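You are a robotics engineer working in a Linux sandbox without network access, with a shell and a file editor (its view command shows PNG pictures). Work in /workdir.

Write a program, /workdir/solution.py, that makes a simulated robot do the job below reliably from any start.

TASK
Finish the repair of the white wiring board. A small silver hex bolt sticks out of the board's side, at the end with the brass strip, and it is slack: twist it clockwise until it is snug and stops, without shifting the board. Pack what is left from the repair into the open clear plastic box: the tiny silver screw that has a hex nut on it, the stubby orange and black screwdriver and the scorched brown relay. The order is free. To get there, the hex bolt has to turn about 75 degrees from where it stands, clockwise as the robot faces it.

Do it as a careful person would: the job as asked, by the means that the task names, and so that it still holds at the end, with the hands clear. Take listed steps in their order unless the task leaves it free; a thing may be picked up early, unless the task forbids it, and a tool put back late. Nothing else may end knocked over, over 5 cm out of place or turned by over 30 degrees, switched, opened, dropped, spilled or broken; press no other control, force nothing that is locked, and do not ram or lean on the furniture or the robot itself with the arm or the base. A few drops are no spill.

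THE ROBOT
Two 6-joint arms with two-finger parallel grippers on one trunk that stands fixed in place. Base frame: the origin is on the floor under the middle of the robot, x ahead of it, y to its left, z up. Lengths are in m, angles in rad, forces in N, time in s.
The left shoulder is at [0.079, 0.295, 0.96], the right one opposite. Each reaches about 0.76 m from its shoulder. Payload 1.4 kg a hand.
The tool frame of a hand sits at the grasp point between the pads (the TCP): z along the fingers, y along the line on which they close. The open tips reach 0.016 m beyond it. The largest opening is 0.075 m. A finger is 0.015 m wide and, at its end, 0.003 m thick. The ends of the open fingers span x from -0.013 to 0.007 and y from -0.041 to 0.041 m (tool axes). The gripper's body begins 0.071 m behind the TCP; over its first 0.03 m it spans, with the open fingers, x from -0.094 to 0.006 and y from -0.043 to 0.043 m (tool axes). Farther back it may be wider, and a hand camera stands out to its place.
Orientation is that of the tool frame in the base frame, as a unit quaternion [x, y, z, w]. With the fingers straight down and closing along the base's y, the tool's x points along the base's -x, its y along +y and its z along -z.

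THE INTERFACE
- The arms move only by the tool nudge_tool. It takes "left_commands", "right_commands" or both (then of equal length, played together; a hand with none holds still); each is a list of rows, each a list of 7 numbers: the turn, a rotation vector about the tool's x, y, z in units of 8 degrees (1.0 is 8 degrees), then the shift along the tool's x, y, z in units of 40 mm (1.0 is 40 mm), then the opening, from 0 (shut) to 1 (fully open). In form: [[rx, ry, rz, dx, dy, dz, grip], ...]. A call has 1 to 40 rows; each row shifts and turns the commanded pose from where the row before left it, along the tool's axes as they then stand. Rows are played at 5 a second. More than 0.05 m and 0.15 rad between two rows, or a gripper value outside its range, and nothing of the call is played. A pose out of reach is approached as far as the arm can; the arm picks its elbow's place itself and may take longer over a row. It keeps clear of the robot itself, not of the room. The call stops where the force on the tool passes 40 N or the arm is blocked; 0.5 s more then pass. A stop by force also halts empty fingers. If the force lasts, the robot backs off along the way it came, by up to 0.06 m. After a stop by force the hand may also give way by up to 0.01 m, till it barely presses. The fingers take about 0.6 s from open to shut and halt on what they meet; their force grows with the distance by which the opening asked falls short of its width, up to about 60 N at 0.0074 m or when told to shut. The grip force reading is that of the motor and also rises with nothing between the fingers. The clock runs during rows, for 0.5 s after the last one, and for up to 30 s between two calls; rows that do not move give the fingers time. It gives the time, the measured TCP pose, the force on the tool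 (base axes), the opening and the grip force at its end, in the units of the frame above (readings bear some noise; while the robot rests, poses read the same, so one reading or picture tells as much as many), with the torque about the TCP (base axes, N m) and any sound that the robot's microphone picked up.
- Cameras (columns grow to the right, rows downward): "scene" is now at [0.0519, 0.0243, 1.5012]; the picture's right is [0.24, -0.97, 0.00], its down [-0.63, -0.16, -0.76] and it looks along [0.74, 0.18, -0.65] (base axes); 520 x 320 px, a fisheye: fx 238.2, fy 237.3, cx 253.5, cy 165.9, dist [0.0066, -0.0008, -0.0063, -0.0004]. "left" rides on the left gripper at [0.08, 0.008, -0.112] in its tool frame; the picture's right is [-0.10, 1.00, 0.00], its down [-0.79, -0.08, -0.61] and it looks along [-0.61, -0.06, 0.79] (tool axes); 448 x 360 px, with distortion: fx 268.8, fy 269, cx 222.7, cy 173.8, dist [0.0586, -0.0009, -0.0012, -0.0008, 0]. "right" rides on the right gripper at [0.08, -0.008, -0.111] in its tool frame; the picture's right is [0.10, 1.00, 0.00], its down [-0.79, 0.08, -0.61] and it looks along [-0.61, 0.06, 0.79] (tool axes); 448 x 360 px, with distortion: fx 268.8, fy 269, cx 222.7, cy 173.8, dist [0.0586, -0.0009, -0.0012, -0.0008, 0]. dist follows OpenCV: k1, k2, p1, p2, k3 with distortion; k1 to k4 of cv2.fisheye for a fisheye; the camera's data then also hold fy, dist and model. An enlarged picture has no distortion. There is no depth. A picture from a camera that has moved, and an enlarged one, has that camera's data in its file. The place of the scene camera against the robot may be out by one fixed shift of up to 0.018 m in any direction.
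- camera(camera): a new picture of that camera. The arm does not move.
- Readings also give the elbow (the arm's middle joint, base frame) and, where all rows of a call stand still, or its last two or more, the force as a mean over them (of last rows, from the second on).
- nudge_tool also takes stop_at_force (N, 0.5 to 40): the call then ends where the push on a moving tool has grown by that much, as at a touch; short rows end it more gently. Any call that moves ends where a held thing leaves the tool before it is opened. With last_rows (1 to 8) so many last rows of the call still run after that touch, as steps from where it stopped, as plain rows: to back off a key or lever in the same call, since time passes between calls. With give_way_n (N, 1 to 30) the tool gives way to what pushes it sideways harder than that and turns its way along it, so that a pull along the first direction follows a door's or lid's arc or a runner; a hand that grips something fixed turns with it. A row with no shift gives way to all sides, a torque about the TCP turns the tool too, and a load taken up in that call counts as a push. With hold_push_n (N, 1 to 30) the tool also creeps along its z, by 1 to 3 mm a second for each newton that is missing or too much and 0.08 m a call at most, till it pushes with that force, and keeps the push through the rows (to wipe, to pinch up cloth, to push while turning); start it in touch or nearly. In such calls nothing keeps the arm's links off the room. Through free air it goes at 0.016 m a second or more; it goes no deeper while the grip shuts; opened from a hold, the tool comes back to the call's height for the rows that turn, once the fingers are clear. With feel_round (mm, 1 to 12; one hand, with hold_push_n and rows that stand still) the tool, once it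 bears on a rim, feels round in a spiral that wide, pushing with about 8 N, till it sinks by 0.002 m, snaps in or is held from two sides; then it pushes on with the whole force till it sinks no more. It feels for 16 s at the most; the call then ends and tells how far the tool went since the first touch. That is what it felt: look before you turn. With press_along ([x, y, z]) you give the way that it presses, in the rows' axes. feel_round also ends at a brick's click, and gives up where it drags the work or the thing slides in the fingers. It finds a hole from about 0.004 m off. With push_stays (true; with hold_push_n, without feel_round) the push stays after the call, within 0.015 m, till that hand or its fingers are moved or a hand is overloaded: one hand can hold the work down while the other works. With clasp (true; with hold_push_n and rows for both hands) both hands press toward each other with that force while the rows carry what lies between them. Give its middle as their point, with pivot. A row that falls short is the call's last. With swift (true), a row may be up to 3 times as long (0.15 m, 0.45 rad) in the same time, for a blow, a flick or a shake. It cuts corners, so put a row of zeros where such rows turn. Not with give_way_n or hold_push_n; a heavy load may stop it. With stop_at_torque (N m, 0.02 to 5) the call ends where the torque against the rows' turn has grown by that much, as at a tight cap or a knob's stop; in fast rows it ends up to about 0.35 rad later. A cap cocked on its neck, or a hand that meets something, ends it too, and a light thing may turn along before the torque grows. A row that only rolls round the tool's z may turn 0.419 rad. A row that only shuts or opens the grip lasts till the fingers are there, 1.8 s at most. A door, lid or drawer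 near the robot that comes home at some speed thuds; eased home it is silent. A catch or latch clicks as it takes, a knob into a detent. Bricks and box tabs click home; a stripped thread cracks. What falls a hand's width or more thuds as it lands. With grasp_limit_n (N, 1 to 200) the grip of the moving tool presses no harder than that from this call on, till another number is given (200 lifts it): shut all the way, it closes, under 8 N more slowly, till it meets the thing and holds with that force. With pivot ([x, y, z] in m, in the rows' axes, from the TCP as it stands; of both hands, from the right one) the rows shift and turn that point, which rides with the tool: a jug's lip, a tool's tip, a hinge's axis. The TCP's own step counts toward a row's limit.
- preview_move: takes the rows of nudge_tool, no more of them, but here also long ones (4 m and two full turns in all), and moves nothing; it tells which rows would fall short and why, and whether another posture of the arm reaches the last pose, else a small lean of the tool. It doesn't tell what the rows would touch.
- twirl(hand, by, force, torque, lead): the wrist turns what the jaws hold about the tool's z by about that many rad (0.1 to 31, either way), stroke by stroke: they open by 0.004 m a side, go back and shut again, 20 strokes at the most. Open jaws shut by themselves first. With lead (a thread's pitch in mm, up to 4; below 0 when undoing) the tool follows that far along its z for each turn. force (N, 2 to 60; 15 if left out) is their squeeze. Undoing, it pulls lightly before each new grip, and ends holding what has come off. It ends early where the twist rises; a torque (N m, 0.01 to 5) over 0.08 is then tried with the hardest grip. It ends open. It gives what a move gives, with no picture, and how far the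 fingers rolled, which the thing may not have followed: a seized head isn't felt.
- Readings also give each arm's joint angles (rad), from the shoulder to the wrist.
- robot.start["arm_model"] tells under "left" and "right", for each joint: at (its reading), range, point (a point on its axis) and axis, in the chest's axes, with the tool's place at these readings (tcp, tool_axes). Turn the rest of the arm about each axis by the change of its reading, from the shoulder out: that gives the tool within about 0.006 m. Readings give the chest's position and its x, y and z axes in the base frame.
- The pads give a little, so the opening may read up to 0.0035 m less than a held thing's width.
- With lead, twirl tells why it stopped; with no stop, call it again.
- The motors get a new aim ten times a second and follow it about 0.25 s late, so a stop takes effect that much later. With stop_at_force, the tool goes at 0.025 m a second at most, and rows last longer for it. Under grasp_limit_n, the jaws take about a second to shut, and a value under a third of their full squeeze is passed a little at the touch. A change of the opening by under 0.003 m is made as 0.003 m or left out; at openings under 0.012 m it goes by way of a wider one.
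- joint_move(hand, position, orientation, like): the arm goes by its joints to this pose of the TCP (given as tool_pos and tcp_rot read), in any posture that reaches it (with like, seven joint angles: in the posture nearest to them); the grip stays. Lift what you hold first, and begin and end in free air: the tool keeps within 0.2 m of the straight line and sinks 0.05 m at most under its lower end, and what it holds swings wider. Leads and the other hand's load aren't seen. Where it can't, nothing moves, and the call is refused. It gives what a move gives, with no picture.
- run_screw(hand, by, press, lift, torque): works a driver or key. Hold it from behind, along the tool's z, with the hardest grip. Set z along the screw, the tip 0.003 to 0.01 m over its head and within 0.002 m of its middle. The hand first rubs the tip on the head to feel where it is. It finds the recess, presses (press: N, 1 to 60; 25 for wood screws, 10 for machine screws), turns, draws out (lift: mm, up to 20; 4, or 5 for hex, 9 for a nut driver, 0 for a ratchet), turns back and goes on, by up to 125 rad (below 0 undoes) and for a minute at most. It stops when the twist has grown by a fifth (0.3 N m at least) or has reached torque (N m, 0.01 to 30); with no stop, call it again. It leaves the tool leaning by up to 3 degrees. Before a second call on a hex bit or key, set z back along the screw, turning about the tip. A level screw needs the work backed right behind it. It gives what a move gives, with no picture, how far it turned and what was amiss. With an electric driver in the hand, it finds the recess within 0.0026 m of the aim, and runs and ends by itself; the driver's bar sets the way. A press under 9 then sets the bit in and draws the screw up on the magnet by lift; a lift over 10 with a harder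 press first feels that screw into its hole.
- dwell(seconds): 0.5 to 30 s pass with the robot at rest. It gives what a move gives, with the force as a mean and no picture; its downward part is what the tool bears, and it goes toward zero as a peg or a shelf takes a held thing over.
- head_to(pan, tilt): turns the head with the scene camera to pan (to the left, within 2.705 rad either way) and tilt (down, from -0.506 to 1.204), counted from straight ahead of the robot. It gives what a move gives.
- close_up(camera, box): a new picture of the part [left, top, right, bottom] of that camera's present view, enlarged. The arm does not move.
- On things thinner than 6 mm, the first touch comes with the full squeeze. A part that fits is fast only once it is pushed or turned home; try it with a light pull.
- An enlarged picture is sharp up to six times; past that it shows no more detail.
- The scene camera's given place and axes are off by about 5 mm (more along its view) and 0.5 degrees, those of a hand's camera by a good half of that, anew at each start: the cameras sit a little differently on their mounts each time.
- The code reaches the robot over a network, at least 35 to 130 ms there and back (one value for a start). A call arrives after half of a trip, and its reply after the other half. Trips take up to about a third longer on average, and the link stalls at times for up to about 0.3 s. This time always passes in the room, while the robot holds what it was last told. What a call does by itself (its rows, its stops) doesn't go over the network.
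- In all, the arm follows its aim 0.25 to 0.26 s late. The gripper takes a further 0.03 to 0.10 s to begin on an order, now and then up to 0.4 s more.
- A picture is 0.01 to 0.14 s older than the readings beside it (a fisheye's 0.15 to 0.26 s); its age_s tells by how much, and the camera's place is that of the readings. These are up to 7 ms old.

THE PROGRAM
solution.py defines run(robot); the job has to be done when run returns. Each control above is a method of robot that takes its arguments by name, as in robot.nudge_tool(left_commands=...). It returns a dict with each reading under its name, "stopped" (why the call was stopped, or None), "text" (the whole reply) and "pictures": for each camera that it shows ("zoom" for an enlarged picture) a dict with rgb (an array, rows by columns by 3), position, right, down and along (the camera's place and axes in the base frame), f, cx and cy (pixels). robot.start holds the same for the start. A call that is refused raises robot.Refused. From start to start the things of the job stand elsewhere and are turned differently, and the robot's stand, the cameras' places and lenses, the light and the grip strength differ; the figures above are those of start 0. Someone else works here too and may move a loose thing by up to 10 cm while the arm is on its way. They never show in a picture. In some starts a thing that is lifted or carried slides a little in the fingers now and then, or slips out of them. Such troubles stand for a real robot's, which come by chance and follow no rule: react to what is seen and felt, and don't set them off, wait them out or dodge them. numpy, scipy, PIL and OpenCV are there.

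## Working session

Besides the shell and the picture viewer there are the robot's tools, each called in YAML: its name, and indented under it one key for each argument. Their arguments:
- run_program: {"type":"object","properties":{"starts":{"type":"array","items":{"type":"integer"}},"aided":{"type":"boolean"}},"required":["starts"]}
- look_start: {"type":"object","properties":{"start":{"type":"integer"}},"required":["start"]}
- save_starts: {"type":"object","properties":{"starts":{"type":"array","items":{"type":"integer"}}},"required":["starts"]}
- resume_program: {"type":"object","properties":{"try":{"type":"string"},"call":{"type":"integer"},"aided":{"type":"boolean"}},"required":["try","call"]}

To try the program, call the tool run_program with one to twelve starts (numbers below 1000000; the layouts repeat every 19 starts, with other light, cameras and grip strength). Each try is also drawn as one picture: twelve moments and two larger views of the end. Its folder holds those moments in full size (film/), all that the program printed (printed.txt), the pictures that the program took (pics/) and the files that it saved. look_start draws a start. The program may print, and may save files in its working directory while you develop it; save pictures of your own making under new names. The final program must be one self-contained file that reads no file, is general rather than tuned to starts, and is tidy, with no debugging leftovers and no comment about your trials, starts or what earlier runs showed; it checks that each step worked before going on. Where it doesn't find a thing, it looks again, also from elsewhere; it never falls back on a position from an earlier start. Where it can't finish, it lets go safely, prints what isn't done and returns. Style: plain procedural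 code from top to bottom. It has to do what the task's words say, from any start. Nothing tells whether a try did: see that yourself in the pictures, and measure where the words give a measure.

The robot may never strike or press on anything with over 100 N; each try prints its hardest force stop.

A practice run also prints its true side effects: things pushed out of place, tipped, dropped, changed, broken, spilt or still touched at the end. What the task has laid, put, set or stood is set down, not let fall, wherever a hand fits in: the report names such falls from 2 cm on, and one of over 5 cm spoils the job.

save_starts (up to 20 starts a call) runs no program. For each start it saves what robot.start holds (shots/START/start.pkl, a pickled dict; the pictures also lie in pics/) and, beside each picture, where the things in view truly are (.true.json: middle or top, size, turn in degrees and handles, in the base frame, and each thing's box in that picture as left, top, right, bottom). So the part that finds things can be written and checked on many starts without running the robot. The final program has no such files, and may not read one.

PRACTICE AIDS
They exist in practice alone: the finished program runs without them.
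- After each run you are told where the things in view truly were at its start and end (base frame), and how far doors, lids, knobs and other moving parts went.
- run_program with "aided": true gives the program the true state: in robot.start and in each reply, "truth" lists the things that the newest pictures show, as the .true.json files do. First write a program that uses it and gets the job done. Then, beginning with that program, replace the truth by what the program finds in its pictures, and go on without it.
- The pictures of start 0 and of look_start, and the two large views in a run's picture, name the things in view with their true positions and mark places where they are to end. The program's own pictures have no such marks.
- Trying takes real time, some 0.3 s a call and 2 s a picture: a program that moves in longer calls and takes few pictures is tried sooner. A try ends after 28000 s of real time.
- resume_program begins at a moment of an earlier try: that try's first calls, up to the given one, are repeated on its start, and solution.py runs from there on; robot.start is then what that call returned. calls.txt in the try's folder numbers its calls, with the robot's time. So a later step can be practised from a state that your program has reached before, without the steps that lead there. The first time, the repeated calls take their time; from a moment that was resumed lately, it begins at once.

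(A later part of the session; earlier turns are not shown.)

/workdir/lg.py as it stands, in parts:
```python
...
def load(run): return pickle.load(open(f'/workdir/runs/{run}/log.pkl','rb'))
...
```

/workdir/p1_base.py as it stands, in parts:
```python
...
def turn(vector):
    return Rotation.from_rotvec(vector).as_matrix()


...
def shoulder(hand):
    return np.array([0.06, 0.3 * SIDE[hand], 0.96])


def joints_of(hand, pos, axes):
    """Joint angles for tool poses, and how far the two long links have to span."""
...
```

```bash
cd /workdir && cat p4_bolt_see.py p7_bolt.py; cat show.py lg.py; cat t11.py t13.py t15.py; cat c2.py
```

```text
# ---------------------------------------------------------------- seeing the bolt

HEAD_WIDTH, HEAD_FACE, HEAD_CHAMFER, HEAD_THICKNESS = 0.01, 0.0087, 0.0006, 0.004
BOARD_SIDE, BOARD_LEFT, BOARD_THICKNESS = 0.0175, 0.02, 0.018
SIXTH = np.pi / 3


def clockwise(yaw, angles):
    """Unit vectors square to the bolt: level and to the left at angle zero, then round clockwise."""
    angles = np.asarray(angles)[..., None]
    return np.cos(angles) * heading(yaw + np.pi / 2) + np.sin(angles) * UP


def find_hexagon(view, guess, yaw, reach, rng):
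    """The middle of the bolt's head near a guess, the angle of its flats, and how well an even hexagon fits."""
    way = (guess - view["pos"]) / np.linalg.norm(guess - view["pos"])
    frame = np.array([clockwise(yaw, 0), clockwise(yaw, np.pi / 2), way])
    sides = np.repeat(np.arange(6) * SIXTH, 4)
    slant = np.tile([-0.45, -0.15, 0.15, 0.45], 6)[:, None]
    image = blur(np.log(view["rgb"] + 20), 1.0)

    def rings(rows, widths, sunk=0.0):
        middle = (guess + rows[:, :3] @ frame + heading(yaw) * (sunk - HEAD_THICKNESS / 2))[:, None]
        outline = clockwise(yaw, rows[:, 3:] + sides) + slant * clockwise(yaw, rows[:, 3:] + sides + np.pi / 2)
        return [sample(image, project(view, middle + outline * width / 2)) for width in widths]

    def unlike(first, second):
        return np.tanh(np.linalg.norm(first - second, axis=-1) / 0.27).mean(1)

    def evenness(rows, margin):
        core, inner, outer = rings(rows, (0.4 * HEAD_FACE, HEAD_FACE - margin, HEAD_FACE + margin))
        colour = core.mean(1, keepdims=True)
        return unlike(core, colour) + unlike(inner, colour) - unlike(outer, colour)

    def sharpness(rows):
        return -sum(unlike(*rings(rows, (width - 0.0001, width + 0.0001), sunk))
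                    for width, sunk in ((HEAD_FACE, 0.0), (HEAD_WIDTH, HEAD_CHAMFER)))

    span = np.array([reach, reach, 0.012 + reach / 2, SIXTH])
    best = search(lambda rows: evenness(rows, 0.0018), -span, span, rng, int(3000 + 2e7 * reach ** 2))[0]
    span = np.array([0.001, 0.001, 0.02, 0.2])
    best, value = search(lambda rows: evenness(rows, 0.0006), best - span, best + span, rng)
    span = np.array([0.0004, 0.0004, 0.007, 0.12])
    best = search(sharpness, best - span, best + span, rng)[0]
    return guess + best[:3] @ frame, best[3], -value


def board_slope(view, head, yaw, rng):
    """The angle at which the board's lower edge shows beside the bolt."""
    image = blur(np.log(view["rgb"].mean(2) + 20), 1.2)
    lengths = np.linspace(-0.04, 0.012, 40)[:, None]

    def cost(rows):
        down = clockwise(yaw, rows[:, :1] - np.pi / 2)
        points = head + BOARD_SIDE * heading(yaw) + rows[:, 1:, None] * down + lengths * clockwise(yaw, rows[:, :1])
        above, below = (sample(image, project(view, points + down * gap)) for gap in (-0.0004, 0.0004))
        return -np.tanh(np.where(above * below > 0, above - below, 0)).mean(1)

    return search(cost, [-0.2, 0.004], [0.2, 0.014], rng)[0][0]
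# ---------------------------------------------------------------- the bolt

BOLT_IN_TOOL = np.array([-0.001, 0.0, 0.007])
BOLT_TURN, SWING_RANGE = np.radians(75), np.radians(72)
STROKE, LEAD_IN = np.radians(16), np.radians(7)
BOLT_OPENING, BOLT_STAND_OFF = 0.028, 0.016


def bolt_pose(job, pitch, swing, back=0.0):
    """The tool's pose with the head between the finger tips, or drawn back along the bolt."""
    head, yaw = job["board"]
    axes = attitude(yaw, pitch, swing)
    return head - back * heading(yaw) - axes @ BOLT_IN_TOOL, axes


def plan_swing(job):
    """The tool's pitch, the start of its range of swing round the bolt, and the best swing to arrive with."""
    blocks = board_blocks(job) + [box_block(job)]

    def strain(pitch, swing, back, room):
        pos, axes = bolt_pose(job, pitch, swing, back)
        fingers = room_distance(job, "right", placed(finger_points(BOLT_OPENING), pos, axes), blocks)
        body = room_distance(job, "right", placed(body_points("right"), pos, axes), blocks)
        return arm_cost(job, "right", pos, axes) + 4 * shortfall(fingers, 0.008) + 4 * shortfall(body, room)

    def cost(rows):
        pitch, low, part = rows.T
        total = sum(strain(pitch, low + SWING_RANGE * share, 0.0, 0.016) for share in np.linspace(0, 1, 6))
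        total += strain(pitch, low + SWING_RANGE * part, BOLT_STAND_OFF, 0.045)
        return total + (pitch - 0.8) ** 2 + 0.2 * (low + SWING_RANGE / 2) ** 2 + 0.05 * (part - 0.5) ** 2

    (pitch, low, part), value = search(cost, [0.5, -1.35, 0.0], [1.0, 0.0, 1.0], job["rng"], 600)
    note('swing plan', np.degrees([pitch, low, low + SWING_RANGE * part]), value)
    return pitch, low, low + SWING_RANGE * part


def see_bolt(job, reach):
    """Looks at the head and corrects the hand's place by it; gives the angle of the flats and the board's."""
    head, yaw = job["board"]
    for wider in (1, 2):
        view = look(job, "right", head, 66 + 3000 * reach * wider)
        seen, flats, sureness = find_hexagon(view, head, yaw, reach * wider, job["rng"])
        if sureness > 0.5:
            shift, twist = job["error"]["right"]
            job["error"]["right"] = shift + head - seen, twist
            return flats, board_slope(view, seen, yaw, job["rng"])
        note('hex unsure', sureness)
    raise Failed("the bolt's head is not in the hand camera's picture")


def swing_round(job, *legs):
    """Turns the hand round the bolt's axis, by each leg's angle and with each leg's shift."""
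    pos, axes = read_pose(job, "right")
    hub, poses = pos + axes @ BOLT_IN_TOOL, []
    for angle, shift in legs:
        count = int(abs(angle) / 0.06) + 2
        for _ in range(count):
            hub, axes = hub + shift / count, turn(heading(job["board"][1]) * angle / count) @ axes
            poses.append((hub - axes @ BOLT_IN_TOOL, axes))
    play(job, "right", rows_through(job, "right", poses, 0.04))


def hand_on_bolt(job):
    """The hand's swing round the bolt, and how far it has to shift to have the head between its tips."""
    pos, axes = true_pose(job, "right")
    head, yaw = job["board"]
    return np.arctan2(axes[2, 1], axes[:, 1] @ clockwise(yaw, 0)), head - pos - axes @ BOLT_IN_TOOL


def ratchet(job, low):
    """Turns the bolt in short strokes, centring the hand before each so that it does not drag the board."""
    turned, stroke, stalls, drift, mark = 0.0, 0.0, 0, np.zeros(3), None
    for _ in range(30):
        flats, slope = see_bolt(job, 0.008)
        swing, offset = hand_on_bolt(job)
        gain = 0.0 if mark is None else wrapped(flats - slope - mark, SIXTH, -SIXTH / 4)
        turned, mark = turned + gain, flats - slope
        note_bolt(job, swing, flats, stroke, gain, turned, offset)
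        if stroke and gain > 0.7 * stroke:
            drift = drift + 0.7 * offset / stroke
        if stroke and gain < 0.035:
            stalls += 1
            if turned > BOLT_TURN - 0.1 or stalls == 3:
                return turned
        parallel = wrapped(flats, SIXTH, low + LEAD_IN - 0.2)
        start = max(parallel, low + LEAD_IN)
        far = abs(start - swing) > 0.3
        if far:
            set_opening(job, "right", 0.04)
            drift = np.zeros(3)
        swing_round(job, (min(start - swing, 0) - LEAD_IN, offset), (max(start - swing, 0) + LEAD_IN, np.zeros(3)))
        stroke = 0.0
        if not far and np.linalg.norm(offset) < 0.004:
            stroke = min(max(BOLT_TURN - turned - start + parallel, 0) + 0.11, STROKE)
            set_opening(job, "right", 0.0, grasp_limit_n=22 + 15 * stalls)
            swing_round(job, (stroke, drift * stroke))
            set_opening(job, "right", BOLT_OPENING)
    raise Failed("the bolt has turned by %.0f degrees and has not come to its stop" % np.degrees(turned))


def tighten_bolt(job):
    """Takes the right hand to the bolt, turns it till it stops, and draws back the same way."""
    pitch, low, swing = plan_swing(job)
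    before, axes = bolt_pose(job, pitch, swing, BOLT_STAND_OFF)
    above = before + [max(0.38 - before[0], 0.0), 0.0, 0.1]
    set_opening(job, "right", 0.04)
    travel(job, "right", above, axes)
    try:
        travel(job, "right", before, axes, step=0.015)
        see_bolt(job, 0.02)
        move(job, "right", *bolt_pose(job, pitch, swing, 0.004), tries=1)
        turned = ratchet(job, low)
    finally:
        set_opening(job, "right", 0.045)
        swing_round(job, (swing - hand_on_bolt(job)[0], -0.008 * heading(job["board"][1])))
        move(job, "right", before, axes, tries=2)
        travel(job, "right", above, axes, step=0.015)
        park(job, "right")
    if turned < BOLT_TURN - 0.25:
        raise Failed("the bolt stops after only %.0f degrees" % np.degrees(turned))
import sys,pickle,numpy as np
from scipy.spatial.transform import Rotation as Ro
np.set_printoptions(precision=3,suppress=True,linewidth=200)
def show(run,pat='',lo=0,hi=9999):
  L=pickle.load(open(f'/workdir/runs/{run}/log.pkl','rb'))
  for i,(t,n,kw,r,s) in enumerate(L):
    if pat in t and lo<=i<=hi and n=='nudge_tool':
        h='left' if 'left_commands' in kw else 'right'
        A=Ro.from_quat(r[h+'_tcp_rot']).as_matrix()@np.diag([-1,1,-1]);e=Ro.from_matrix(A).as_euler('ZXY',degrees=True)*[1,1,-1]
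        print(i,t[:12],h[0],len(kw[h+'_commands']),np.array(r[h+'_tool_pos']),e.round(0),r[h+'_force'],r[h+'_grip_width'],(r['stopped'] or '')[:110],[str(v)[:90] for k,v in r.items() if 'reach' in k or 'sound' in k] or '')
if __name__=='__main__': show(sys.argv[1],*sys.argv[2:3],*map(int,sys.argv[3:]))
import pickle,numpy as np,cv2
np.set_printoptions(precision=4,suppress=True,linewidth=200)
def load(run): return pickle.load(open(f'/workdir/runs/{run}/log.pkl','rb'))
def pics(L,tag,kind=None):
    return [(list(r['pictures'].values())[0],s) for t,n,kw,r,s in L if t.startswith(tag) and n in('camera','close_up') and (kind is None or n==kind)]
def truth(L,n,upto=None):
    for e in L[:upto][::-1]:
        for t in e[3].get('truth',[]):
            if t['name']==n: return t
def save(ims,cols,w,out='/workdir/v/a.png'):
    from mont import mont
    mont([np.ascontiguousarray(i[:,:,::-1] if i.ndim==3 else np.dstack([i]*3)).astype(np.uint8) for i in ims],out,cols,w)
from t9 import *
D={}
for r in RUNS:
    L,job,things,lines=mapjob(r);T={}
    for e in L[:40][::-1]:
        for t in e[3].get('truth',[]): T.setdefault(t['name'],t)
    D[r]={'top':job['top'],'board':job['board'],'T':T,'hand':[]}
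    if r.startswith('007'):
      for i,(t,n,kw,rep,s) in enumerate(L):
        if t.startswith('hover') and n in('camera','close_up'):
            p=list(rep['pictures'].values())[0]
            v=handview(r,L,job,p,s,'left');v2=locate(job,'left',v)
            if v2 is not None: job['doubt']=np.full(3,0.005)
            v=v2 or v;D[r]['hand'].append((t,n,v,from_above(job,'left',v)))
    print(r,[h[:2] for h in D[r]['hand']],[k for k in T if k in('stubby screwdriver','scorched relay','spare screw with nut','lidded parts box')])
pickle.dump(D,open('D.pkl','wb'))
from t8 import *
import sys
exec(open('p5b_things.py').read())
def note(*a): print('    ',*[np.round(x).astype(int) if isinstance(x,np.ndarray) else round(float(x),2) if isinstance(x,(float,np.floating)) else x for x in a[1:]],end='')
D=pickle.load(open('D.pkl','rb'));ims=[];rng=np.random.default_rng(0)
N={'screwdriver':'stubby screwdriver','relay':'scorched relay','screw':'spare screw with nut','box':'lidded parts box'}
def cells(top): return on_level(top,np.moveaxis(np.indices(top['seen'].shape)[::-1],0,-1),TABLE)
def crop(top,p,polys,h=60):
    c=project(top,np.array(p));o=cv2.resize(cv2.getRectSubPix(np.clip(top['rgb']**0.8*62,0,255).astype(np.uint8),(2*h,2*h),tuple(map(float,c))),(200,200),interpolation=cv2.INTER_CUBIC)
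    for P in polys: cv2.polylines(o,[cv2.convexHull((((project(top,P)-c)*100/h+99.5)*16).astype(np.int32))],True,(0,255,0),1,cv2.LINE_AA,4)
    return o[::-1,::-1]
def terr(r,d,n,f,top):
    T=d['T'];b=T.get('hex bolt');t=T.get(N[n])
    if not(b and t): return ''
    u=-np.array(b['axis']);yaw=np.arctan2(u[1],u[0]);H=np.array(b['centre'])-0.007*heading(yaw)
    c=f['place'][:2]+{'screwdriver':0.0255,'relay':0.0035}.get(n,0)*heading(f['place'][2])[:2]
    e=turn(-d['board'][1]*UP)@(np.r_[c,0]-d['board'][0])-turn(-yaw*UP)@(np.array(t['centre'])-H)
    return 'vs truth %s %.0f'%((e[:2]*1000).round(1),(np.degrees(f['place'][2]-d['board'][1]+yaw)-t['yaw']+180)%360-180)
if __name__=='__main__':
 for n in sys.argv[1:]:
  for r,d in D.items():
    first=None
    for top in [d['top']]+[h[3] for h in d['hand'] if h[0].endswith(N[n])]:
        t=time.time();X=cells(top);uv=(X-d['board'][0])@turn(d['board'][1]*UP)
        area=(uv[...,0]>0.03)&(uv[...,1]>0.03)&(np.linalg.norm((X-shoulder('left'))[...,:2],axis=-1)<0.78)
        if first is not None: area&=np.linalg.norm(X[...,:2]-first[:2],axis=-1)<0.07
        print(r,n,end='')
        if n=='box':
            if first is not None:
                o=top;top=level_view(o['pos'],o['pos'][:2]-0.3,(600,600),TABLE+BOX_HEIGHT);top['rgb']=warp(o['rgb'],o,top);top['seen']=warp(o['seen'],o,top)>0.99
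                area=np.linalg.norm(on_level(top,np.moveaxis(np.indices(top['seen'].shape)[::-1],0,-1),TABLE+BOX_HEIGHT)[...,:2]-first[:2],axis=-1)<0.04
            pl,l=find_box(top,area,rng);print(' %.1fs'%(time.time()-t),end='');f={'place':pl,'likeness':l,'shape':[(rim_points(0),0)]}
        else: f=find_screw(top,area) if n=='screw' else find_solid(top,n,area,rng)
        if f is None: print(' none');continue
        if first is None: first=f['place']
        print('  like %.2f'%f['likeness'],((f['place']-first)*[1000,1000,57.3]).round(1),terr(r,d,n,f,top))
        ims.append(crop(top,[*f['place'][:2],0.75 if n=='box' else 0.715],[laid(p,f['place'][None])[0] for p,_ in f['shape']],{'box':130,'screw':25,'relay':45}.get(n,75)))
 save(ims,9,200)
import pickle,time,sys,json,glob
def note(*a): pass
exec(''.join(open(f).read() for f in ('p1_base.py','p2_plan.py','p3_pic.py','p4_bolt_see.py','p5_see.py','p5b_things.py','p6_pack.py','p7_bolt.py')))
np.set_printoptions(precision=3,suppress=True,linewidth=200)
from t4 import true_things
N={'screwdriver':'stubby screwdriver','relay':'scorched relay','screw':'spare screw with nut'}
EXTRA={10:{'screwdriver':(0.27,0.54,50),'screw':(0.16,0.46,0)},14:{'screwdriver':(0.22,0.6,10),'screw':(0.14,0.5,0)},15:{'screwdriver':(0.21,0.55,-65),'screw':(0.17,0.45,0)},9:{'screw':(0.215,0.39,0)}}
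def mkjob(s,rng):
    T=true_things(s);b=T.get('hex bolt',{'axis':[-.7,-.7,0],'centre':[0.53,-0.2,0.714]});u=-np.array(b['axis']);yaw=np.arctan2(u[1],u[0]);H=np.array(b['centre'])-0.007*heading(yaw)
    t=T['lidded parts box']
    job={'board':(H,yaw),'error':{h:(np.zeros(3),np.eye(3)) for h in SIDE},'clutter':np.full(MAP_SHAPE,1.0),'rng':rng,'opening':{'left':0.04,'right':0.04},'box':(np.array([*t['centre'][:2],0.705]),np.radians(t['yaw'])),'reply':{},'things':{},'packed':{},'load':{h:NO_LOAD for h in SIDE},'eye':{'left':{'pos':np.array([0.08,0.008,-0.112])}}}
    for n in N:
        t=T.get(N[n]);x,y,a=(*t['centre'][:2],t['yaw']) if t else EXTRA[s][n];a=np.radians(a+180*(n=='relay'))
        job['things'][n]={'shape':SHAPES[n][0],'place':np.r_[(np.array([x,y,0])-{'screwdriver':0.0255,'relay':0.0035}.get(n,0)*heading(a))[:2],a]}
    return job
def euler(A): return (Rotation.from_matrix(A@DOWNWARD).as_euler('ZXY',degrees=True)[[0,2,1]]*[1,-1,1]).round()
if __name__=='__main__':
  for s in map(int,sys.argv[1:]):
    job=mkjob(s,np.random.default_rng(s))
    for n in N:
        t=time.time();row,v=plan_grasp(job,n)
        if v>50: print(s,n,'no plan');continue
        th=job['things'][n];P,A,load,w=grasp_of(n,th,row);gc=grasp_cost(job,n,row)[0];job['load']['left']=load[0];del job['things'][n]
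        r=plan_release(job,n,A[0]);Q,B=release_of(job,load[0],A[0],r)
        ins=np.concatenate([placed(hand_points(np.ptp(load[0,:,1])+RELEASE_GAP),Q,B),placed(load[0],Q,B)],1)
        oth=min([block_distance(ins,b).min() for o in job['packed'].values() for b in blocks_of(out_of_box(job,o))],default=0.099)
        print(s,n[:6],'%.1f g%.1f r%.1f'%(v,gc,release_cost(job,n,load[0],A[0],r)[0]),'q%d'%row[0,0],euler(A[0]),(row[0,4:]*1000).round(),'tip %.0f cam %.0f'%(1000*(placed(hand_points(w+SLACK),P,A)[...,2].min()-TABLE),1000*(placed(body_points('left'),P,A)[...,2].min()-TABLE)),'|',(r[0,:3]*1000).round(),euler(B[0]),'wall %.0f oth %.0f'%(1000*pit_distance(job,ins).min(),1000*oth),'%.0fs'%(time.time()-t))
        M=B[0]@A[0].T;c=Q[0]+M@(np.r_[th['place'][:2],TABLE+.015]-P[0]);d=M@heading(th['place'][2])
        job['packed'][n]={'shape':th['shape'],'place':np.r_[((c-job['box'][0])@turn(job['box'][1]*UP))[:2],np.arctan2(d[1],d[0])-job['box'][1]]}
def run(robot):
    global JOB
    job=JOB={'robot':robot,'reply':robot.start,'eye':{},'opening':{'left':0.075,'right':0.075},'error':{h:(np.zeros(3),np.eye(3)) for h in SIDE},'table':0.705,'clutter':np.full(MAP_SHAPE,1.0)}
    rng=job['rng']=np.random.default_rng(0)
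    job['board']=(np.array([3,0,0.714]),0.);job['box']=(np.array([3,0,0.705]),0.)
    for h in SIDE: tag('tips_'+h);set_up_hand(job,h)
    tag('wide');robot.head_to(pan=0.3,tilt=0.98);wide=robot.camera(camera='scene')['pictures']['scene']
    tag('tile')
    for y in (110,200):
        for x in (130,220,310,400): take(job,'scene',(x,y),100)
    b=truth('hex bolt');u=-np.array(b['axis']);yaw=np.arctan2(u[1],u[0]);H=np.array(b['centre'])-0.007*heading(yaw);print(b['centre'],b['axis'])
    job['board']=(H,yaw);t=truth('lidded parts box');job['box']=(np.array([*t['centre'][:2],0.705]),np.radians(t['yaw']))
    tag('bolt');tighten_bolt(job)
```

```bash
cd /workdir && cat runs/012_start0/printed.txt; ls runs/012_start0 runs/012_start0/film
```

```text
mount left [3 3 3] 0.87
mount right [ 2 -2 -1] 0.89
survey -5.42 [ 340 -154   -1] box [550 -13  23] 0.7
things screwdriver [ 630  215 -135] 0.73 relay [ 714  167 -106] 0.84 screw [515 117   0] 0.39
grasp plan screwdriver [ 2 -2 29 -4 -1  9] 0.98
locate [85 85 85] [18  4  0] [-3 -1  5]
align screwdriver [-6  3 16]
Trying again, as the screwdriver is no longer where it was
survey -5.42 [ 340 -154   -2] box [550 -13  23] 0.7
things screwdriver [ 630  215 -135] 0.73 relay [ 714  167 -108] 0.83 screw [515 117   0] 0.4
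grasp plan screwdriver [ 2 -1 25 -3 -1  8] 0.79
locate [85 85 85] [19  5  1] [-3 -1  6]
align screwdriver [-3  3 11]
locate [81 81 81] [18  3  2] [-3 -1  5]
align screwdriver [ -1  -3 -10]
Trying again, as the fingers have met something beside the screwdriver
survey -5.42 [ 339 -154   -1] box [550 -13  23] 0.7
things screwdriver [ 630  215 -136] 0.73 relay [ 714  167 -107] 0.84 screw [515 117   0] 0.39
grasp plan relay [ 1  0 42  0  1 11] 0.37
locate [86 86 86] [11  8  1] [-5  2  4]
align relay [0 1 3]
locate [87 87 87] [12  8  0] [-5  2  4]
Trying again, as the relay is no longer where it was
survey -5.42 [ 339 -154   -1] box [550 -13  23] 0.7
things screwdriver [ 630  214 -136] 0.73 relay [ 714  167 -107] 0.84 screw [515 116   0] 0.4
grasp plan relay [ 1  0 45  0  1 11] 0.37
locate [88 88 88] [13  8  1] [-5  3  4]
align relay [1 1 3]
locate [86 86 85] [12  8  0] [-5  2  3]
Trying again, as the relay is no longer where it was
survey -5.42 [ 340 -154   -2] box [550 -13  23] 0.7
things screwdriver [ 631  214 -137] 0.73 relay [ 714  167 -107] 0.84 screw [515 116   0] 0.41
grasp plan screw [ 0  3  6  0  1 11] 0.09
locate [90 90 89] [12 10  3] [-2  1  6]
align screw [1 4 0]
locate [94 94 94] [12  7  3] [-1  0  6]
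Trying again, as the screw is no longer where it was
survey -5.42 [ 340 -154   -1] box [550 -13  23] 0.7
things screwdriver [ 630  215 -136] 0.73 relay [ 714  167 -107] 0.84 screw [515 117   0] 0.41
grasp plan screw [  0 -13   6   0   1  11] 0.1
locate [92 92 92] [11  8  2] [-2  1  6]
align screw [0 3 0]
locate [90 90 90] [10  6  2] [-2  1  6]
Trying again, as the screw is no longer where it was
survey -5.42 [ 340 -154   -2] box [550 -13  23] 0.7
things screwdriver [ 631  214 -137] 0.73 relay [ 714  167 -107] 0.84 screw [515 117   0] 0.4
grasp plan screwdriver [ 2 -2 30 -3 -1  9] 0.95
locate [83 83 83] [17  5  1] [-4 -1  5]
align screwdriver [-4  4 12]
locate [72 72 72] [18  0  0] [-3 -2  5]
align screwdriver [-3 -6 -6]
Trying again, as the fingers have met something beside the screwdriver
packed []
real s 494 {'head_': 1, 'nudge': 383, 'close': 42}
runs/012_start0:
calls.txt
film
film.png
log.pkl
pics
printed.txt
shots.jpg
solution.py
survey107.jpg
survey126.jpg
survey146.jpg
survey28.jpg
survey45.jpg
survey68.jpg
survey87.jpg

runs/012_start0/film:
00_0s.png
01_20s.png
02_34s.png
03_59s.png
04_86s.png
05_97s.png
06_125s.png
07_141s.png
08_168s.png
09_212s.png
10_247s.png
11_289s.png
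```

View /workdir/runs/012_start0/shots.jpg

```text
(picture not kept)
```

```bash
cd /workdir && python3 show.py 012_start0 '' 45 60; python3 show.py 012_start0 '' 150 165; python3 - <<'E'
import pickle,numpy as np
np.set_printoptions(precision=3,suppress=True,linewidth=200)
L=pickle.load(open('/workdir/runs/012_start0/log.pkl','rb'))
for i in range(50,60):
    t,n,kw,r,s=L[i]
    if n=='nudge_tool': print(i,np.array(kw['left_commands']).sum(0)[:6]*[8,8,8,40,40,40],r['left_joint angles'])
E
```

```text
45  l 2 [-0.095  0.595  0.988] [109.  -0.   1.] [-0.6, 2.0, -0.7] 0.055  
46  l 40 [0.583 0.345 0.819] [46.  3. 24.] [0.7, -0.4, 0.9] 0.055  
47  l 8 [0.604 0.208 0.807] [38.  0. 27.] [-7.2, 2.7, 1.3] 0.055  
48  l 1 [0.609 0.207 0.809] [39. -0. 27.] [-13.0, 3.4, -1.3] 0.055  
50  l 4 [0.607 0.21  0.764] [50. -1. 27.] [-11.3, 3.1, 1.2] 0.055  
52  l 2 [0.606 0.21  0.763] [50. -1. 27.] [-7.9, 2.1, 0.8] 0.0519  
53  l 5 [0.601 0.209 0.738] [41.  1. 27.] [6.3, -1.5, -2.1] 0.0519  
54  l 2 [0.606 0.207 0.748] [40. -0. 27.] [-3.3, 1.0, -2.3] 0.0519  
55  l 3 [0.616 0.205 0.748] [40. -2. 28.] [-0.4, -0.9, 1.8] 0.0519  
56  l 1 [0.608 0.206 0.749] [40. -1. 27.] [-5.4, 1.6, -2.2] 0.0519  
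57  l 4 [0.609 0.206 0.803] [40. -0. 27.] [-1.0, 1.2, -1.8] 0.0519  
58  l 34 [-0.101  0.59   0.981] [109.  -0.   0.] [-0.3, 1.6, 0.2] 0.0519  
59  l 1 [-0.098  0.592  0.987] [109.  -0.   1.] [-0.9, 0.3, -1.0] 0.0519  
150  l 1 [0.615 0.207 0.799] [37.  1. 30.] [11.1, -3.4, -0.9] 0.055  
152  l 4 [0.61  0.209 0.776] [48. -1. 32.] [-12.0, 4.7, 1.6] 0.055  
153  l 1 [0.605 0.21  0.762] [48.  0. 31.] [-0.4, 1.0, 0.9] 0.055  
155  l 2 [0.605 0.21  0.762] [48.  1. 31.] [-2.5, 0.6, 1.8] 0.0519  
156  l 4 [0.601 0.208 0.738] [41.  1. 31.] [3.0, -0.5, -2.4] 0.0519  
157  l 2 [0.605 0.206 0.751] [41. -0. 31.] [8.7, -2.2, -3.4] 0.0519  
158  l 3 [0.615 0.203 0.751] [41. -2. 33.] [0.2, 0.0, 2.2] 0.0519  
159  l 2 [0.605 0.205 0.75 ] [41. -0. 31.] [3.4, -1.5, -2.7] 0.0519  
160  l 4 [0.605 0.206 0.807] [41. -0. 31.] [8.3, -2.6, -3.5] 0.0519  
161  l 36 [-0.098  0.596  0.982] [108.  -1.   0.] [2.0, -0.5, -1.5] 0.0519  
162  l 1 [-0.098  0.594  0.989] [109.  -0.   1.] [-1.1, 3.9, -0.7] 0.0519  
50 [-5.085  0.474 -9.826 22.044  4.551 41.074] [0.218, 1.229, 0.0, 0.759, 0.913, 1.972, 1.037]
52 [0. 0. 0. 0. 0. 0.] [0.218, 1.234, 0.0, 0.754, 0.918, 1.972, 1.042]
53 [ 4.268 -0.505  8.658  6.353 -3.089  9.286] [0.22, 1.22, 0.0, 0.885, 0.761, 1.948, 0.878]
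54 [  1.546  -0.6     0.009  -8.595  -5.789 -11.278] [0.22, 1.199, 0.0, 0.885, 0.756, 1.937, 0.862]
55 [ 0.165 -0.212 -0.405  9.371 -1.327 19.726] [0.22, 1.201, 0.0, 0.892, 0.7, 1.937, 0.864]
56 [ -0.      0.     -0.     -9.349  -0.82  -17.237] [0.22, 1.199, 0.0, 0.887, 0.745, 1.937, 0.864]
57 [ -0.398   0.078  -0.23  -26.041   0.565 -51.583] [0.222, 1.14, 0.0, 0.785, 0.909, 1.937, 0.864]
58 [ -16.845   30.644  -64.462 -155.778  965.119  -34.668] [-2.061, 0.398, 0.0, 1.342, 1.398, 1.566, -0.154]
59 [-0.629 -1.216  0.268 -2.608 -5.466 -7.222] [-2.049, 0.384, 0.0, 1.333, 1.403, 1.567, -0.143]
```

```bash
cd /workdir && cat > fr.py <<'E'
import pickle,sys
def note(*a): pass
exec(open('p1_base.py').read())
np.set_printoptions(precision=0,suppress=True,linewidth=200)
def q6(r,h):
    return joints_of(h,np.array(r[h+'_tool_pos']),Rotation.from_quat(r[h+'_tcp_rot']).as_matrix())[0]
def track(run,h='left'):
    L=pickle.load(open(f'/workdir/runs/{run}/log.pkl','rb'))
    r=L[0][3];P=np.array(r[h+'_tool_pos']);A=Rotation.from_quat(r[h+'_tcp_rot']).as_matrix();out=[]
    prev=q6(r,h)
    for i,(t,n,kw,r,s) in enumerate(L):
        if n=='nudge_tool' and h+'_commands' in kw:
            for row in kw[h+'_commands']:
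                P=P+A@np.array(row[3:6])*0.04;A=A@turn(np.radians(8)*np.array(row[:3]))
            q=q6(r,h);c=joints_of(h,P,A)[0]
            out.append((i,len(kw[h+'_commands']),c,q,q-prev,P-np.array(r[h+'_tool_pos']),r));prev=q
    return out
if __name__=='__main__':
    for i,n,c,q,d,e,r in track(sys.argv[1],*sys.argv[4:]):
        if int(sys.argv[2])<=i<=int(sys.argv[3]): print(i,n,'q',q*1000,'moved',d*1000,'cmd-q',(c-q)*1000,'mm',e*1000,[k for k in r if 'reach' in k],r['stopped'] or '')
E
python3 fr.py 012_start0 0 80
```

```text
2 15 q [ 198. -297. 2085.  317.   -5.   -4.] moved [ 447. -477.  367. -924.   -2.  240.] cmd-q [  2.  -7.   8. -14.   5.   4.] mm [0. 0. 2.] [] 
3 1 q [ 200. -307. 2096.  301.    5.    0.] moved [  2. -10.  11. -16.  10.   5.] cmd-q [  1.  -5.   6. -12.  -1.   4.] mm [0. 1. 1.] [] 
4 2 q [ 201. -306. 2095.  301.    5.    2.] moved [ 1.  0. -1. -0. -1.  1.] cmd-q [  0.  -5.   7. -12.   0.   2.] mm [0. 0. 1.] [] 
6 2 q [ 201. -306. 2095.  301.    6.    1.] moved [-0.  0. -0.  0.  1. -1.] cmd-q [  1.  -5.   7. -12.  -1.   4.] mm [0. 1. 1.] [] 
8 27 q [2001.  383. 1326. 1418.   15.    1.] moved [1800.  689. -768. 1117.    9.    0.] cmd-q [  1.  17. -14.  10.  -3.   1.] mm [-1.  1. -2.] [] 
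9 1 q [2001.  403. 1303. 1442.    4.   -0.] moved [  0.  21. -23.  24. -10.  -1.] cmd-q [ -0.  14. -16.   8.  -7.   1.] mm [-2.  1. -1.] [] 
18 16 q [2000.  409. 1293. 1436.   -9.    2.] moved [ -1.   6. -10.  -6. -14.   2.] cmd-q [-1.  4. -5. 11.  2. -1.] mm [ 1. -1.  0.] [] 
19 1 q [2002.  411. 1296. 1443.   -2.    2.] moved [ 1.  2.  3.  7.  8. -0.] cmd-q [-2. -7.  1.  7.  4. -3.] mm [ 2. -1.  2.] [] 
28 2 q [2003.  409. 1298. 1440.    2.    3.] moved [ 1. -2.  2. -3.  3.  1.] cmd-q [-3. -5. -1. 10.  0. -4.] mm [ 2. -2.  2.] [] 
29 40 q [  95. 1000.  954.  835. -305. -768.] moved [-1908.   590.  -344.  -605.  -307.  -770.] cmd-q [-1.  8.  2.  1. -3. -3.] mm [-2. -1. -5.] [] 
30 9 q [-198. 1164.  694.  909. -355. -904.] moved [-293.  164. -260.   74.  -50. -136.] cmd-q [ -1.  -5.  25. -12.  -1.   1.] mm [-2.  0. -4.] [] 
31 1 q [-197. 1157.  788.  853. -354. -904.] moved [  1.  -7.  94. -56.   1.  -0.] cmd-q [ -1. -19.   3.  -0.  -5.   5.] mm [ 2. -0. 10.] [] 
32 1 q [-198. 1139.  786.  856. -357. -898.] moved [ -0. -19.  -3.   2.  -3.   6.] cmd-q [ -1. -15. -14.   8.  -6.   2.] mm [ 4. -1. 12.] [] 
34 3 q [-223. 1050.  948.  773. -387. -817.] moved [-26. -89. 162. -83. -30.  81.] cmd-q [ -2. -22.   5.  -4.  -8.   3.] mm [ 3. -0. 11.] [] 
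35 36 q [2041.  400. 1318. 1404.   15.  142.] moved [2264. -649.  370.  631.  402.  959.] cmd-q [ 3. -3. -6.  8.  4.  9.] mm [-0. -1.  2.] [] 
36 1 q [2039.  395. 1316. 1417.    9.  144.] moved [-2. -5. -3. 14. -6.  3.] cmd-q [ -1.  -7. -10.   5.  -6.   4.] mm [-1.  0.  5.] [] 
45 2 q [2039.  396. 1316. 1417.    9.  144.] moved [-0.  0. -0. -0. -0. -0.] cmd-q [ -1.  -7. -10.   5.  -6.   4.] mm [-1.  0.  5.] [] 
46 40 q [  39. 1002.  978.  890. -318. -713.] moved [-2000.   606.  -338.  -527.  -327.  -857.] cmd-q [-2. 11. -2. -1. -4. -5.] mm [-1. -1. -5.] [] 
47 8 q [-219. 1109.  831.  895. -361. -831.] moved [-257.  107. -147.    5.  -42. -118.] cmd-q [-3.  6.  6. -7. -3. -5.] mm [-1. -1. -5.] [] 
48 1 q [-218. 1121.  799.  904. -360. -834.] moved [  1.  12. -32.   9.   0.  -3.] cmd-q [ 1.  7.  6. -5. -1. -7.] mm [-1.  1. -5.] [] 
50 4 q [ -218.  1227.   763.   911.  -402. -1039.] moved [   0.  106.  -37.    6.  -42. -205.] cmd-q [-2. 14. -1.  3. -5. -6.] mm [-3.  0. -7.] [] 
52 2 q [ -219.  1234.   752.   921.  -404. -1045.] moved [ -1.   7. -10.  10.  -1.  -6.] cmd-q [-1.  6.  9. -7. -4. -0.] mm [-2.  1. -6.] [] 
53 5 q [-221. 1220.  887.  760. -378. -880.] moved [  -2.  -15.  135. -161.   26.  165.] cmd-q [ -1. -18.   4.  -8.   5.  11.] mm [ 4. -2.  8.] [] 
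54 2 q [-220. 1199.  888.  755. -367. -863.] moved [  0. -21.   1.  -5.  10.  17.] cmd-q [ -2. -22.   1.  -4.   4.   5.] mm [ 5. -3. 12.] [] 
55 3 q [-220. 1199.  898.  696. -364. -864.] moved [  0.   0.  10. -58.   3.  -1.] cmd-q [-3. 20. -3.  1.  0. -1.] mm [ -4.  -1. -10.] [] 
56 1 q [-221. 1198.  889.  743. -365. -863.] moved [-1. -1. -9. 46. -1.  1.] cmd-q [ -2. -11. -11.   3.   1.  -2.] mm [ 5. -2.  9.] [] 
57 4 q [-221. 1139.  786.  911. -367. -864.] moved [  -0.  -59. -103.  168.   -2.   -1.] cmd-q [ -2. -26.   4.   4.  -1.  -7.] mm [ 2. -1. 13.] [] 
58 34 q [2061.  395. 1344. 1397.    4.  153.] moved [2282. -744.  558.  487.  371. 1017.] cmd-q [ 1. -8. -5.  5.  7.  0.] mm [1. 0. 4.] [] 
59 1 q [2050.  383. 1336. 1403.    3.  143.] moved [-11. -13.  -8.   6.  -1. -10.] cmd-q [ -7.  -8. -12.   3.   0.  -5.] mm [2. 3. 5.] [] 
68 2 q [2049.  384. 1335. 1405.    4.  143.] moved [-0.  1. -1.  2.  1. -0.] cmd-q [ -7.  -9. -10.   1.  -1.  -4.] mm [1. 3. 5.] [] 
69 40 q [ 245.  998. 1013.  515.   22.  156.] moved [-1804.   614.  -321.  -890.    18.    13.] cmd-q [ -0.  15. -18.   4.   5.   4.] mm [ 2. -0. -3.] [] 
70 14 q [-211. 1164.  883.  341.   40.  161.] moved [-456.  167. -130. -174.   18.    5.] cmd-q [-5.  8.  3. -9.  1.  1.] mm [-1. -3. -5.] [] 
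71 1 q [-219. 1167.  872.  346.   44.  156.] moved [ -8.   3. -10.   5.   4.  -5.] cmd-q [ -5.   1.  13. -20.   4.  -7.] mm [-0. -4. -3.] [] 
73 2 q [-231. 1272.  772.  337.   -1.  122.] moved [ -12.  104. -101.   -9.  -45.  -34.] cmd-q [-4. 11. -5. -3. -3. -8.] mm [-1. -2. -4.] [] 
75 3 q [-233. 1252.  750.  417.  -12.  116.] moved [ -1. -19. -22.  80. -11.  -6.] cmd-q [ -3. -17. -15.   5.  -2.  -6.] mm [ 5. -3. 15.] [] 
76 38 q [2033.  388. 1364. 1406.    4.  141.] moved [2266. -864.  614.  989.   16.   25.] cmd-q [-1. -8.  1. -5. -7. -2.] mm [-1.  0.  2.] [] 
77 1 q [2017.  380. 1343. 1410.  -25.  128.] moved [-16.  -8. -22.   5. -29. -13.] cmd-q [ -3. -12.  -6.   1.  -4.  -6.] mm [0. 1. 5.] [] 
78 1 q [2017.  379. 1332. 1418.  -23.  125.] moved [ -0.  -1. -10.   8.   3.  -3.] cmd-q [ -4. -15.  -3.  -2.  -4.  -6.] mm [1. 1. 5.] [] 
```

```bash
cd /workdir && cat > fr2.py <<'E'
from fr import *
import matplotlib; matplotlib.use('Agg'); import matplotlib.pyplot as plt
def qq(r,h):
    a=r[h+'_joint angles'];return np.array([-a[0],a[1],a[3],a[4],np.pi/2-a[5],-a[6]])
runs=sys.argv[1:]
fig,ax=plt.subplots(len(runs),6,figsize=(18,3*len(runs)),squeeze=False)
for k,run in enumerate(runs):
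    h='right' if run[:3] in('009','010') else 'left'
    T=track(run,h);R=[];prev=None
    for i,n,c,q,d,e,r in T:
        if r['stopped'] or any('reach' in k for k in r): print(run,'stop at',i);break
        a=qq(r,h)
        if prev is not None: R.append(np.r_[c-a,a-prev,a,n,np.hypot(*(np.array(r[h+'_tool_pos'])-shoulder(h))[:2]),q-a])
        prev=a
    R=np.array(R);print(run,len(R),'ik-read',R[:,20:].mean(0)*1000,R[:,20:].std(0)*1000)
    for j in range(6):
        ax[k,j].scatter(np.arcsinh(R[:,6+j]*200),R[:,j]*1000,c=R[:,19],cmap='jet',vmin=0.25,vmax=0.68,s=8+20*(R[:,18]>6));ax[k,j].grid();ax[k,j].set_ylim(-35,35);ax[k,j].set_title(run+' j%d'%j)
plt.tight_layout();plt.savefig('v/a.png',dpi=80)
E
python3 fr2.py 012_start0 012_start3 010_start8 009_start7 007_start16
```

```text
Traceback (most recent call last):
  File "/workdir/fr2.py", line 2, in <module>
    import matplotlib; matplotlib.use('Agg'); import matplotlib.pyplot as plt
    ^^^^^^^^^^^^^^^^^
ModuleNotFoundError: No module named 'matplotlib'
```

View /workdir/v/a.png

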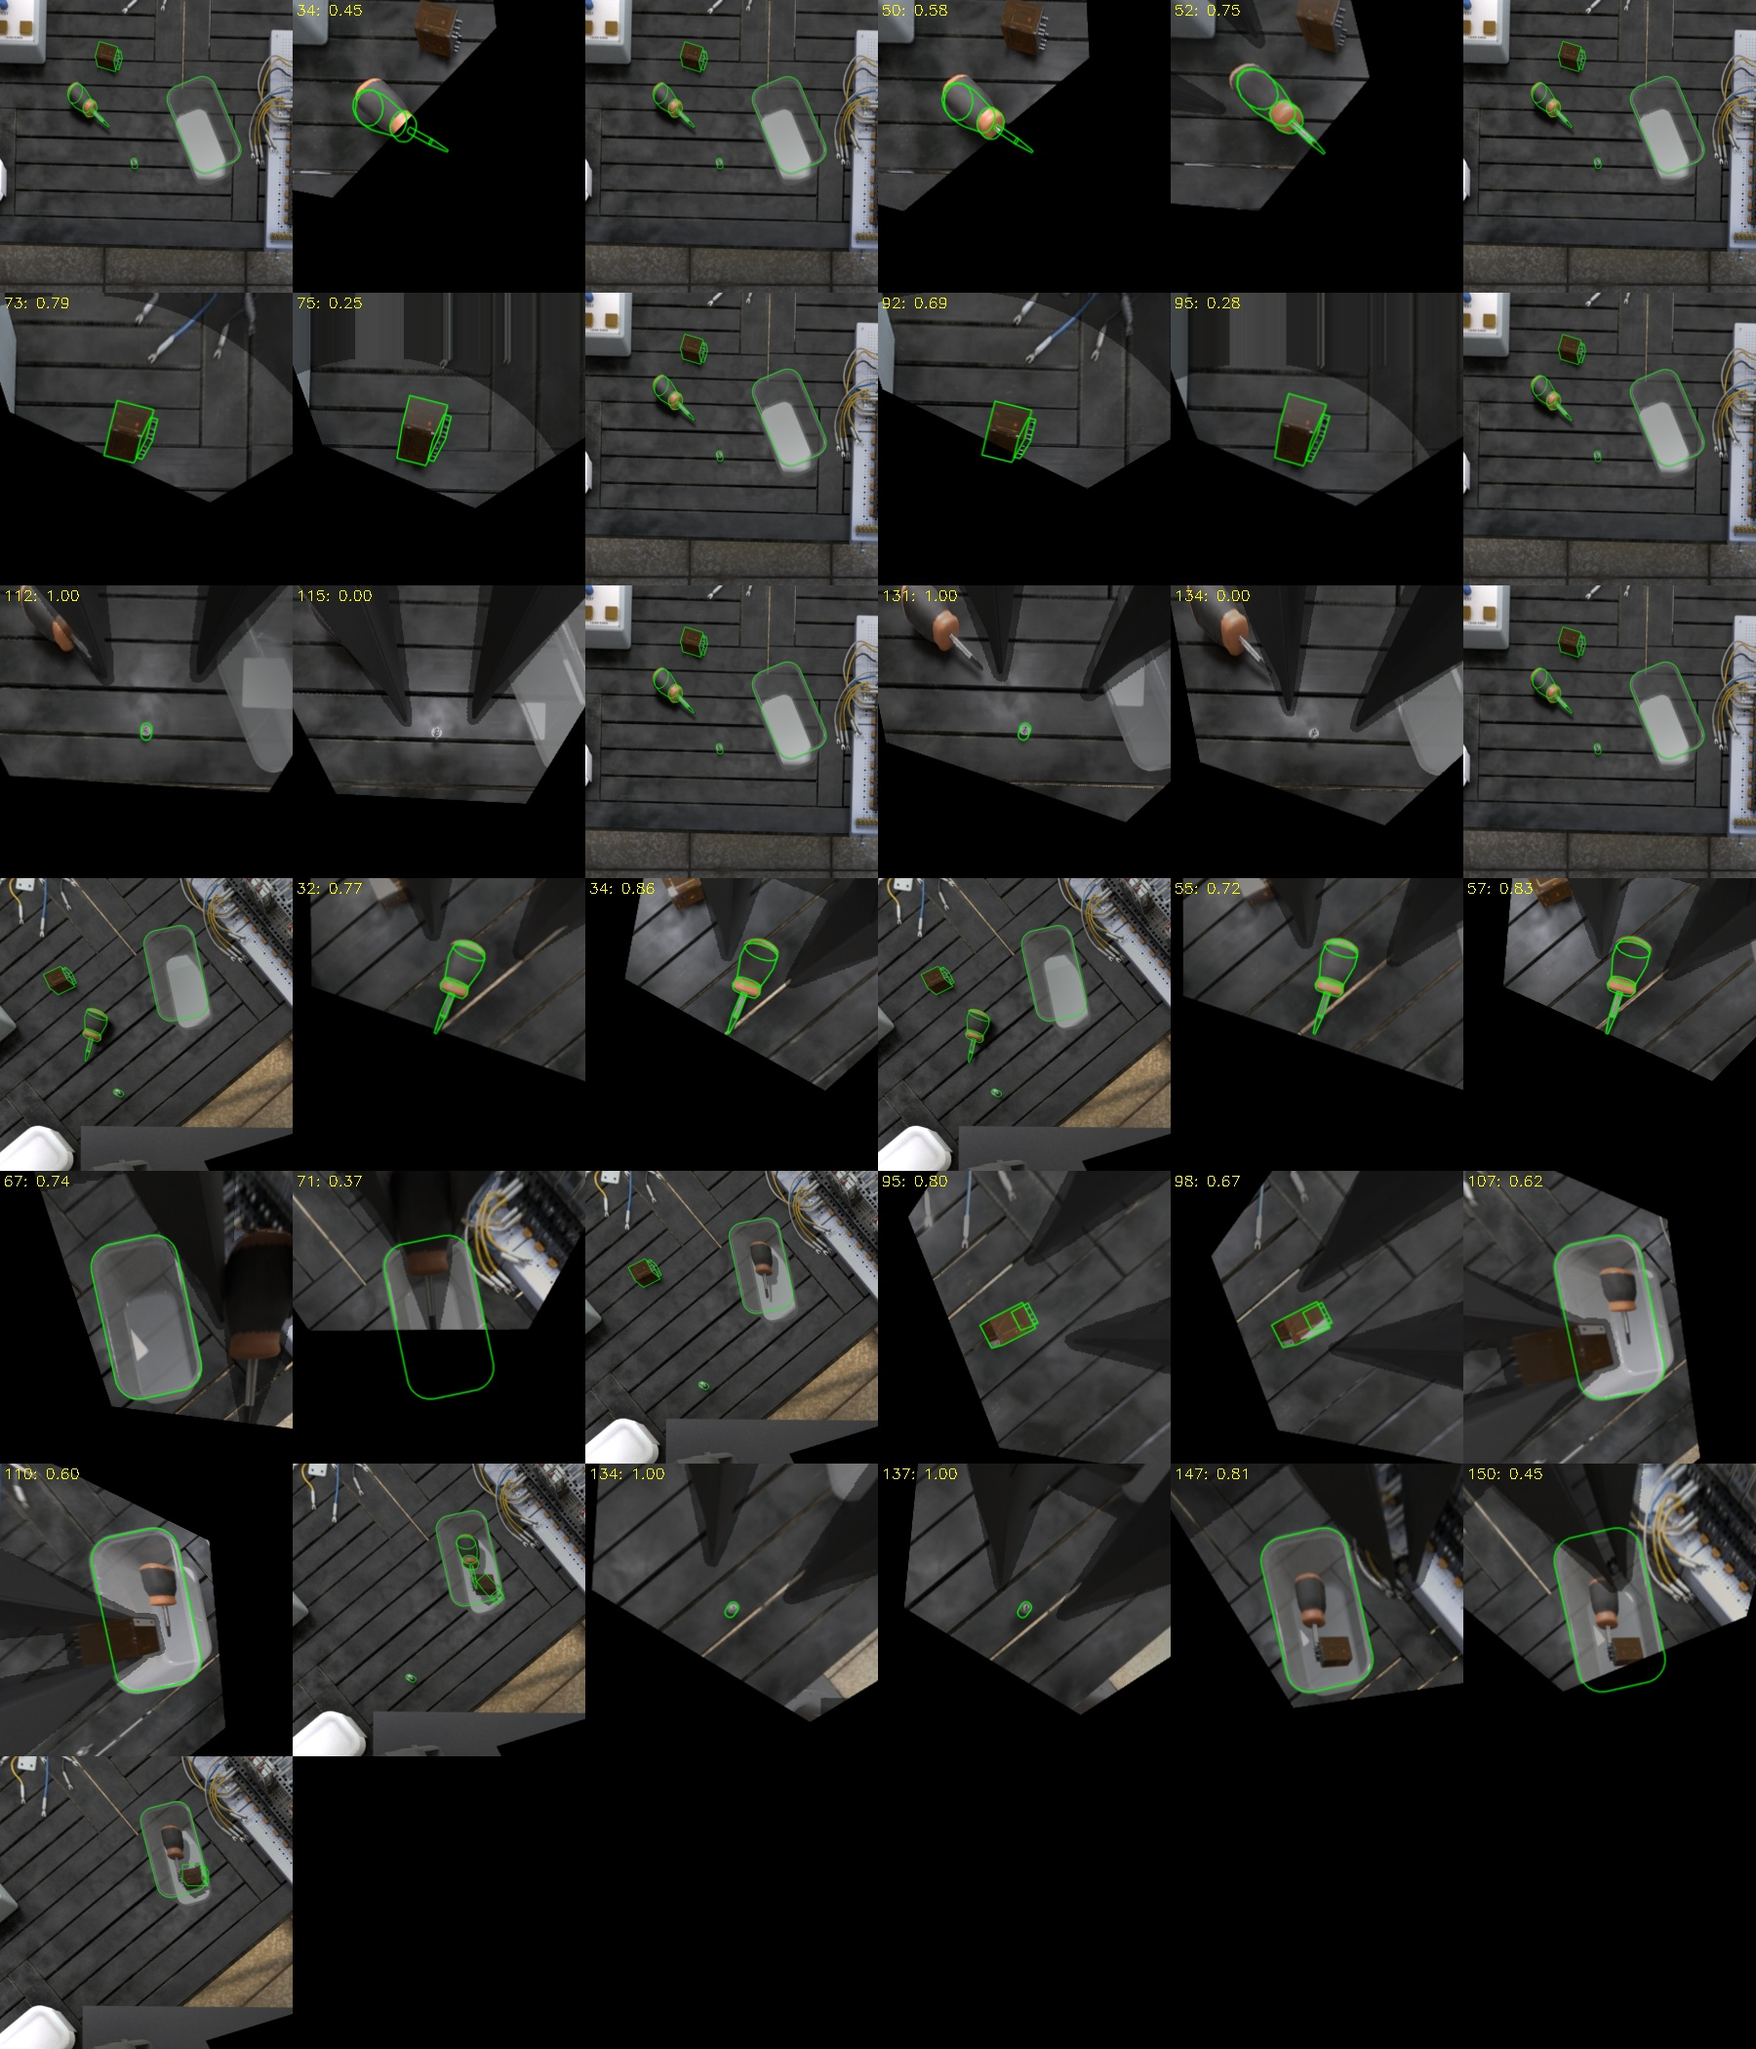

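```bash
cd /workdir && cat > fr2.py <<'E'
from fr import *
def qq(r,h):
    a=r[h+'_joint angles'];return np.array([-a[0],a[1],a[3],a[4],np.pi/2-a[5],-a[6]])
runs=sys.argv[1:];rows=[]
for k,run in enumerate(runs):
    h='right' if run[:3] in('009','010') else 'left'
    T=track(run,h);R=[];prev=None
    for i,n,c,q,d,e,r in T:
        if r['stopped'] or any('reach' in k for k in r): print(run,'stop at',i);break
        a=qq(r,h)
        if prev is not None: R.append(np.r_[c-a,a-prev,a,n,np.hypot(*(np.array(r[h+'_tool_pos'])-shoulder(h))[:2]),q-a])
        prev=a
    R=np.array(R);print(run,len(R),'ik-read',R[:,20:].mean(0)*1000,R[:,20:].std(0)*1000)
    ims=[]
    for j in range(6):
        o=np.full((240,240,3),255,np.uint8)
        for y in range(-30,31,10): cv2.line(o,(0,120-int(y*3.4)),(240,120-int(y*3.4)),(200,)*3 if y else (0,)*3)
        cv2.line(o,(120,0),(120,240),(0,)*3);cv2.line(o,(0,0),(0,240),(0,0,255))
        for x in R:
            col=cv2.applyColorMap(np.uint8([[np.clip((x[19]-.25)/.43,0,1)*255]]),cv2.COLORMAP_JET)[0,0].tolist()
            cv2.circle(o,(120+int(16*np.arcsinh(x[6+j]*200)),120-int(x[j]*3400)),3 if x[18]>6 else 2,col,-1)
        cv2.putText(o,run+' j%d'%j,(3,12),0,.4,(0,0,0));ims.append(o)
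    rows.append(np.hstack(ims))
cv2.imwrite('v/a.png',np.vstack(rows))
E
python3 fr2.py 012_start0 012_start3 010_start8 009_start7
```

```text
012_start0 81 ik-read [-0. -2.  3. -1. -0. -0.] [1. 1. 3. 2. 1. 1.]
012_start3 stop at 39
012_start3 16 ik-read [ 0. -1.  1.  0. -0.  0.] [1. 1. 1. 1. 1. 1.]
010_start8 48 ik-read [1188.   -0.    1.    0. 1455. 1455.] [1790.    1.    1.    2.  754.  665.]
009_start7 77 ik-read [1366.   -0.    2.   -2.   67.  388.] [1622.    1.    1.    2.  427.  247.]
```

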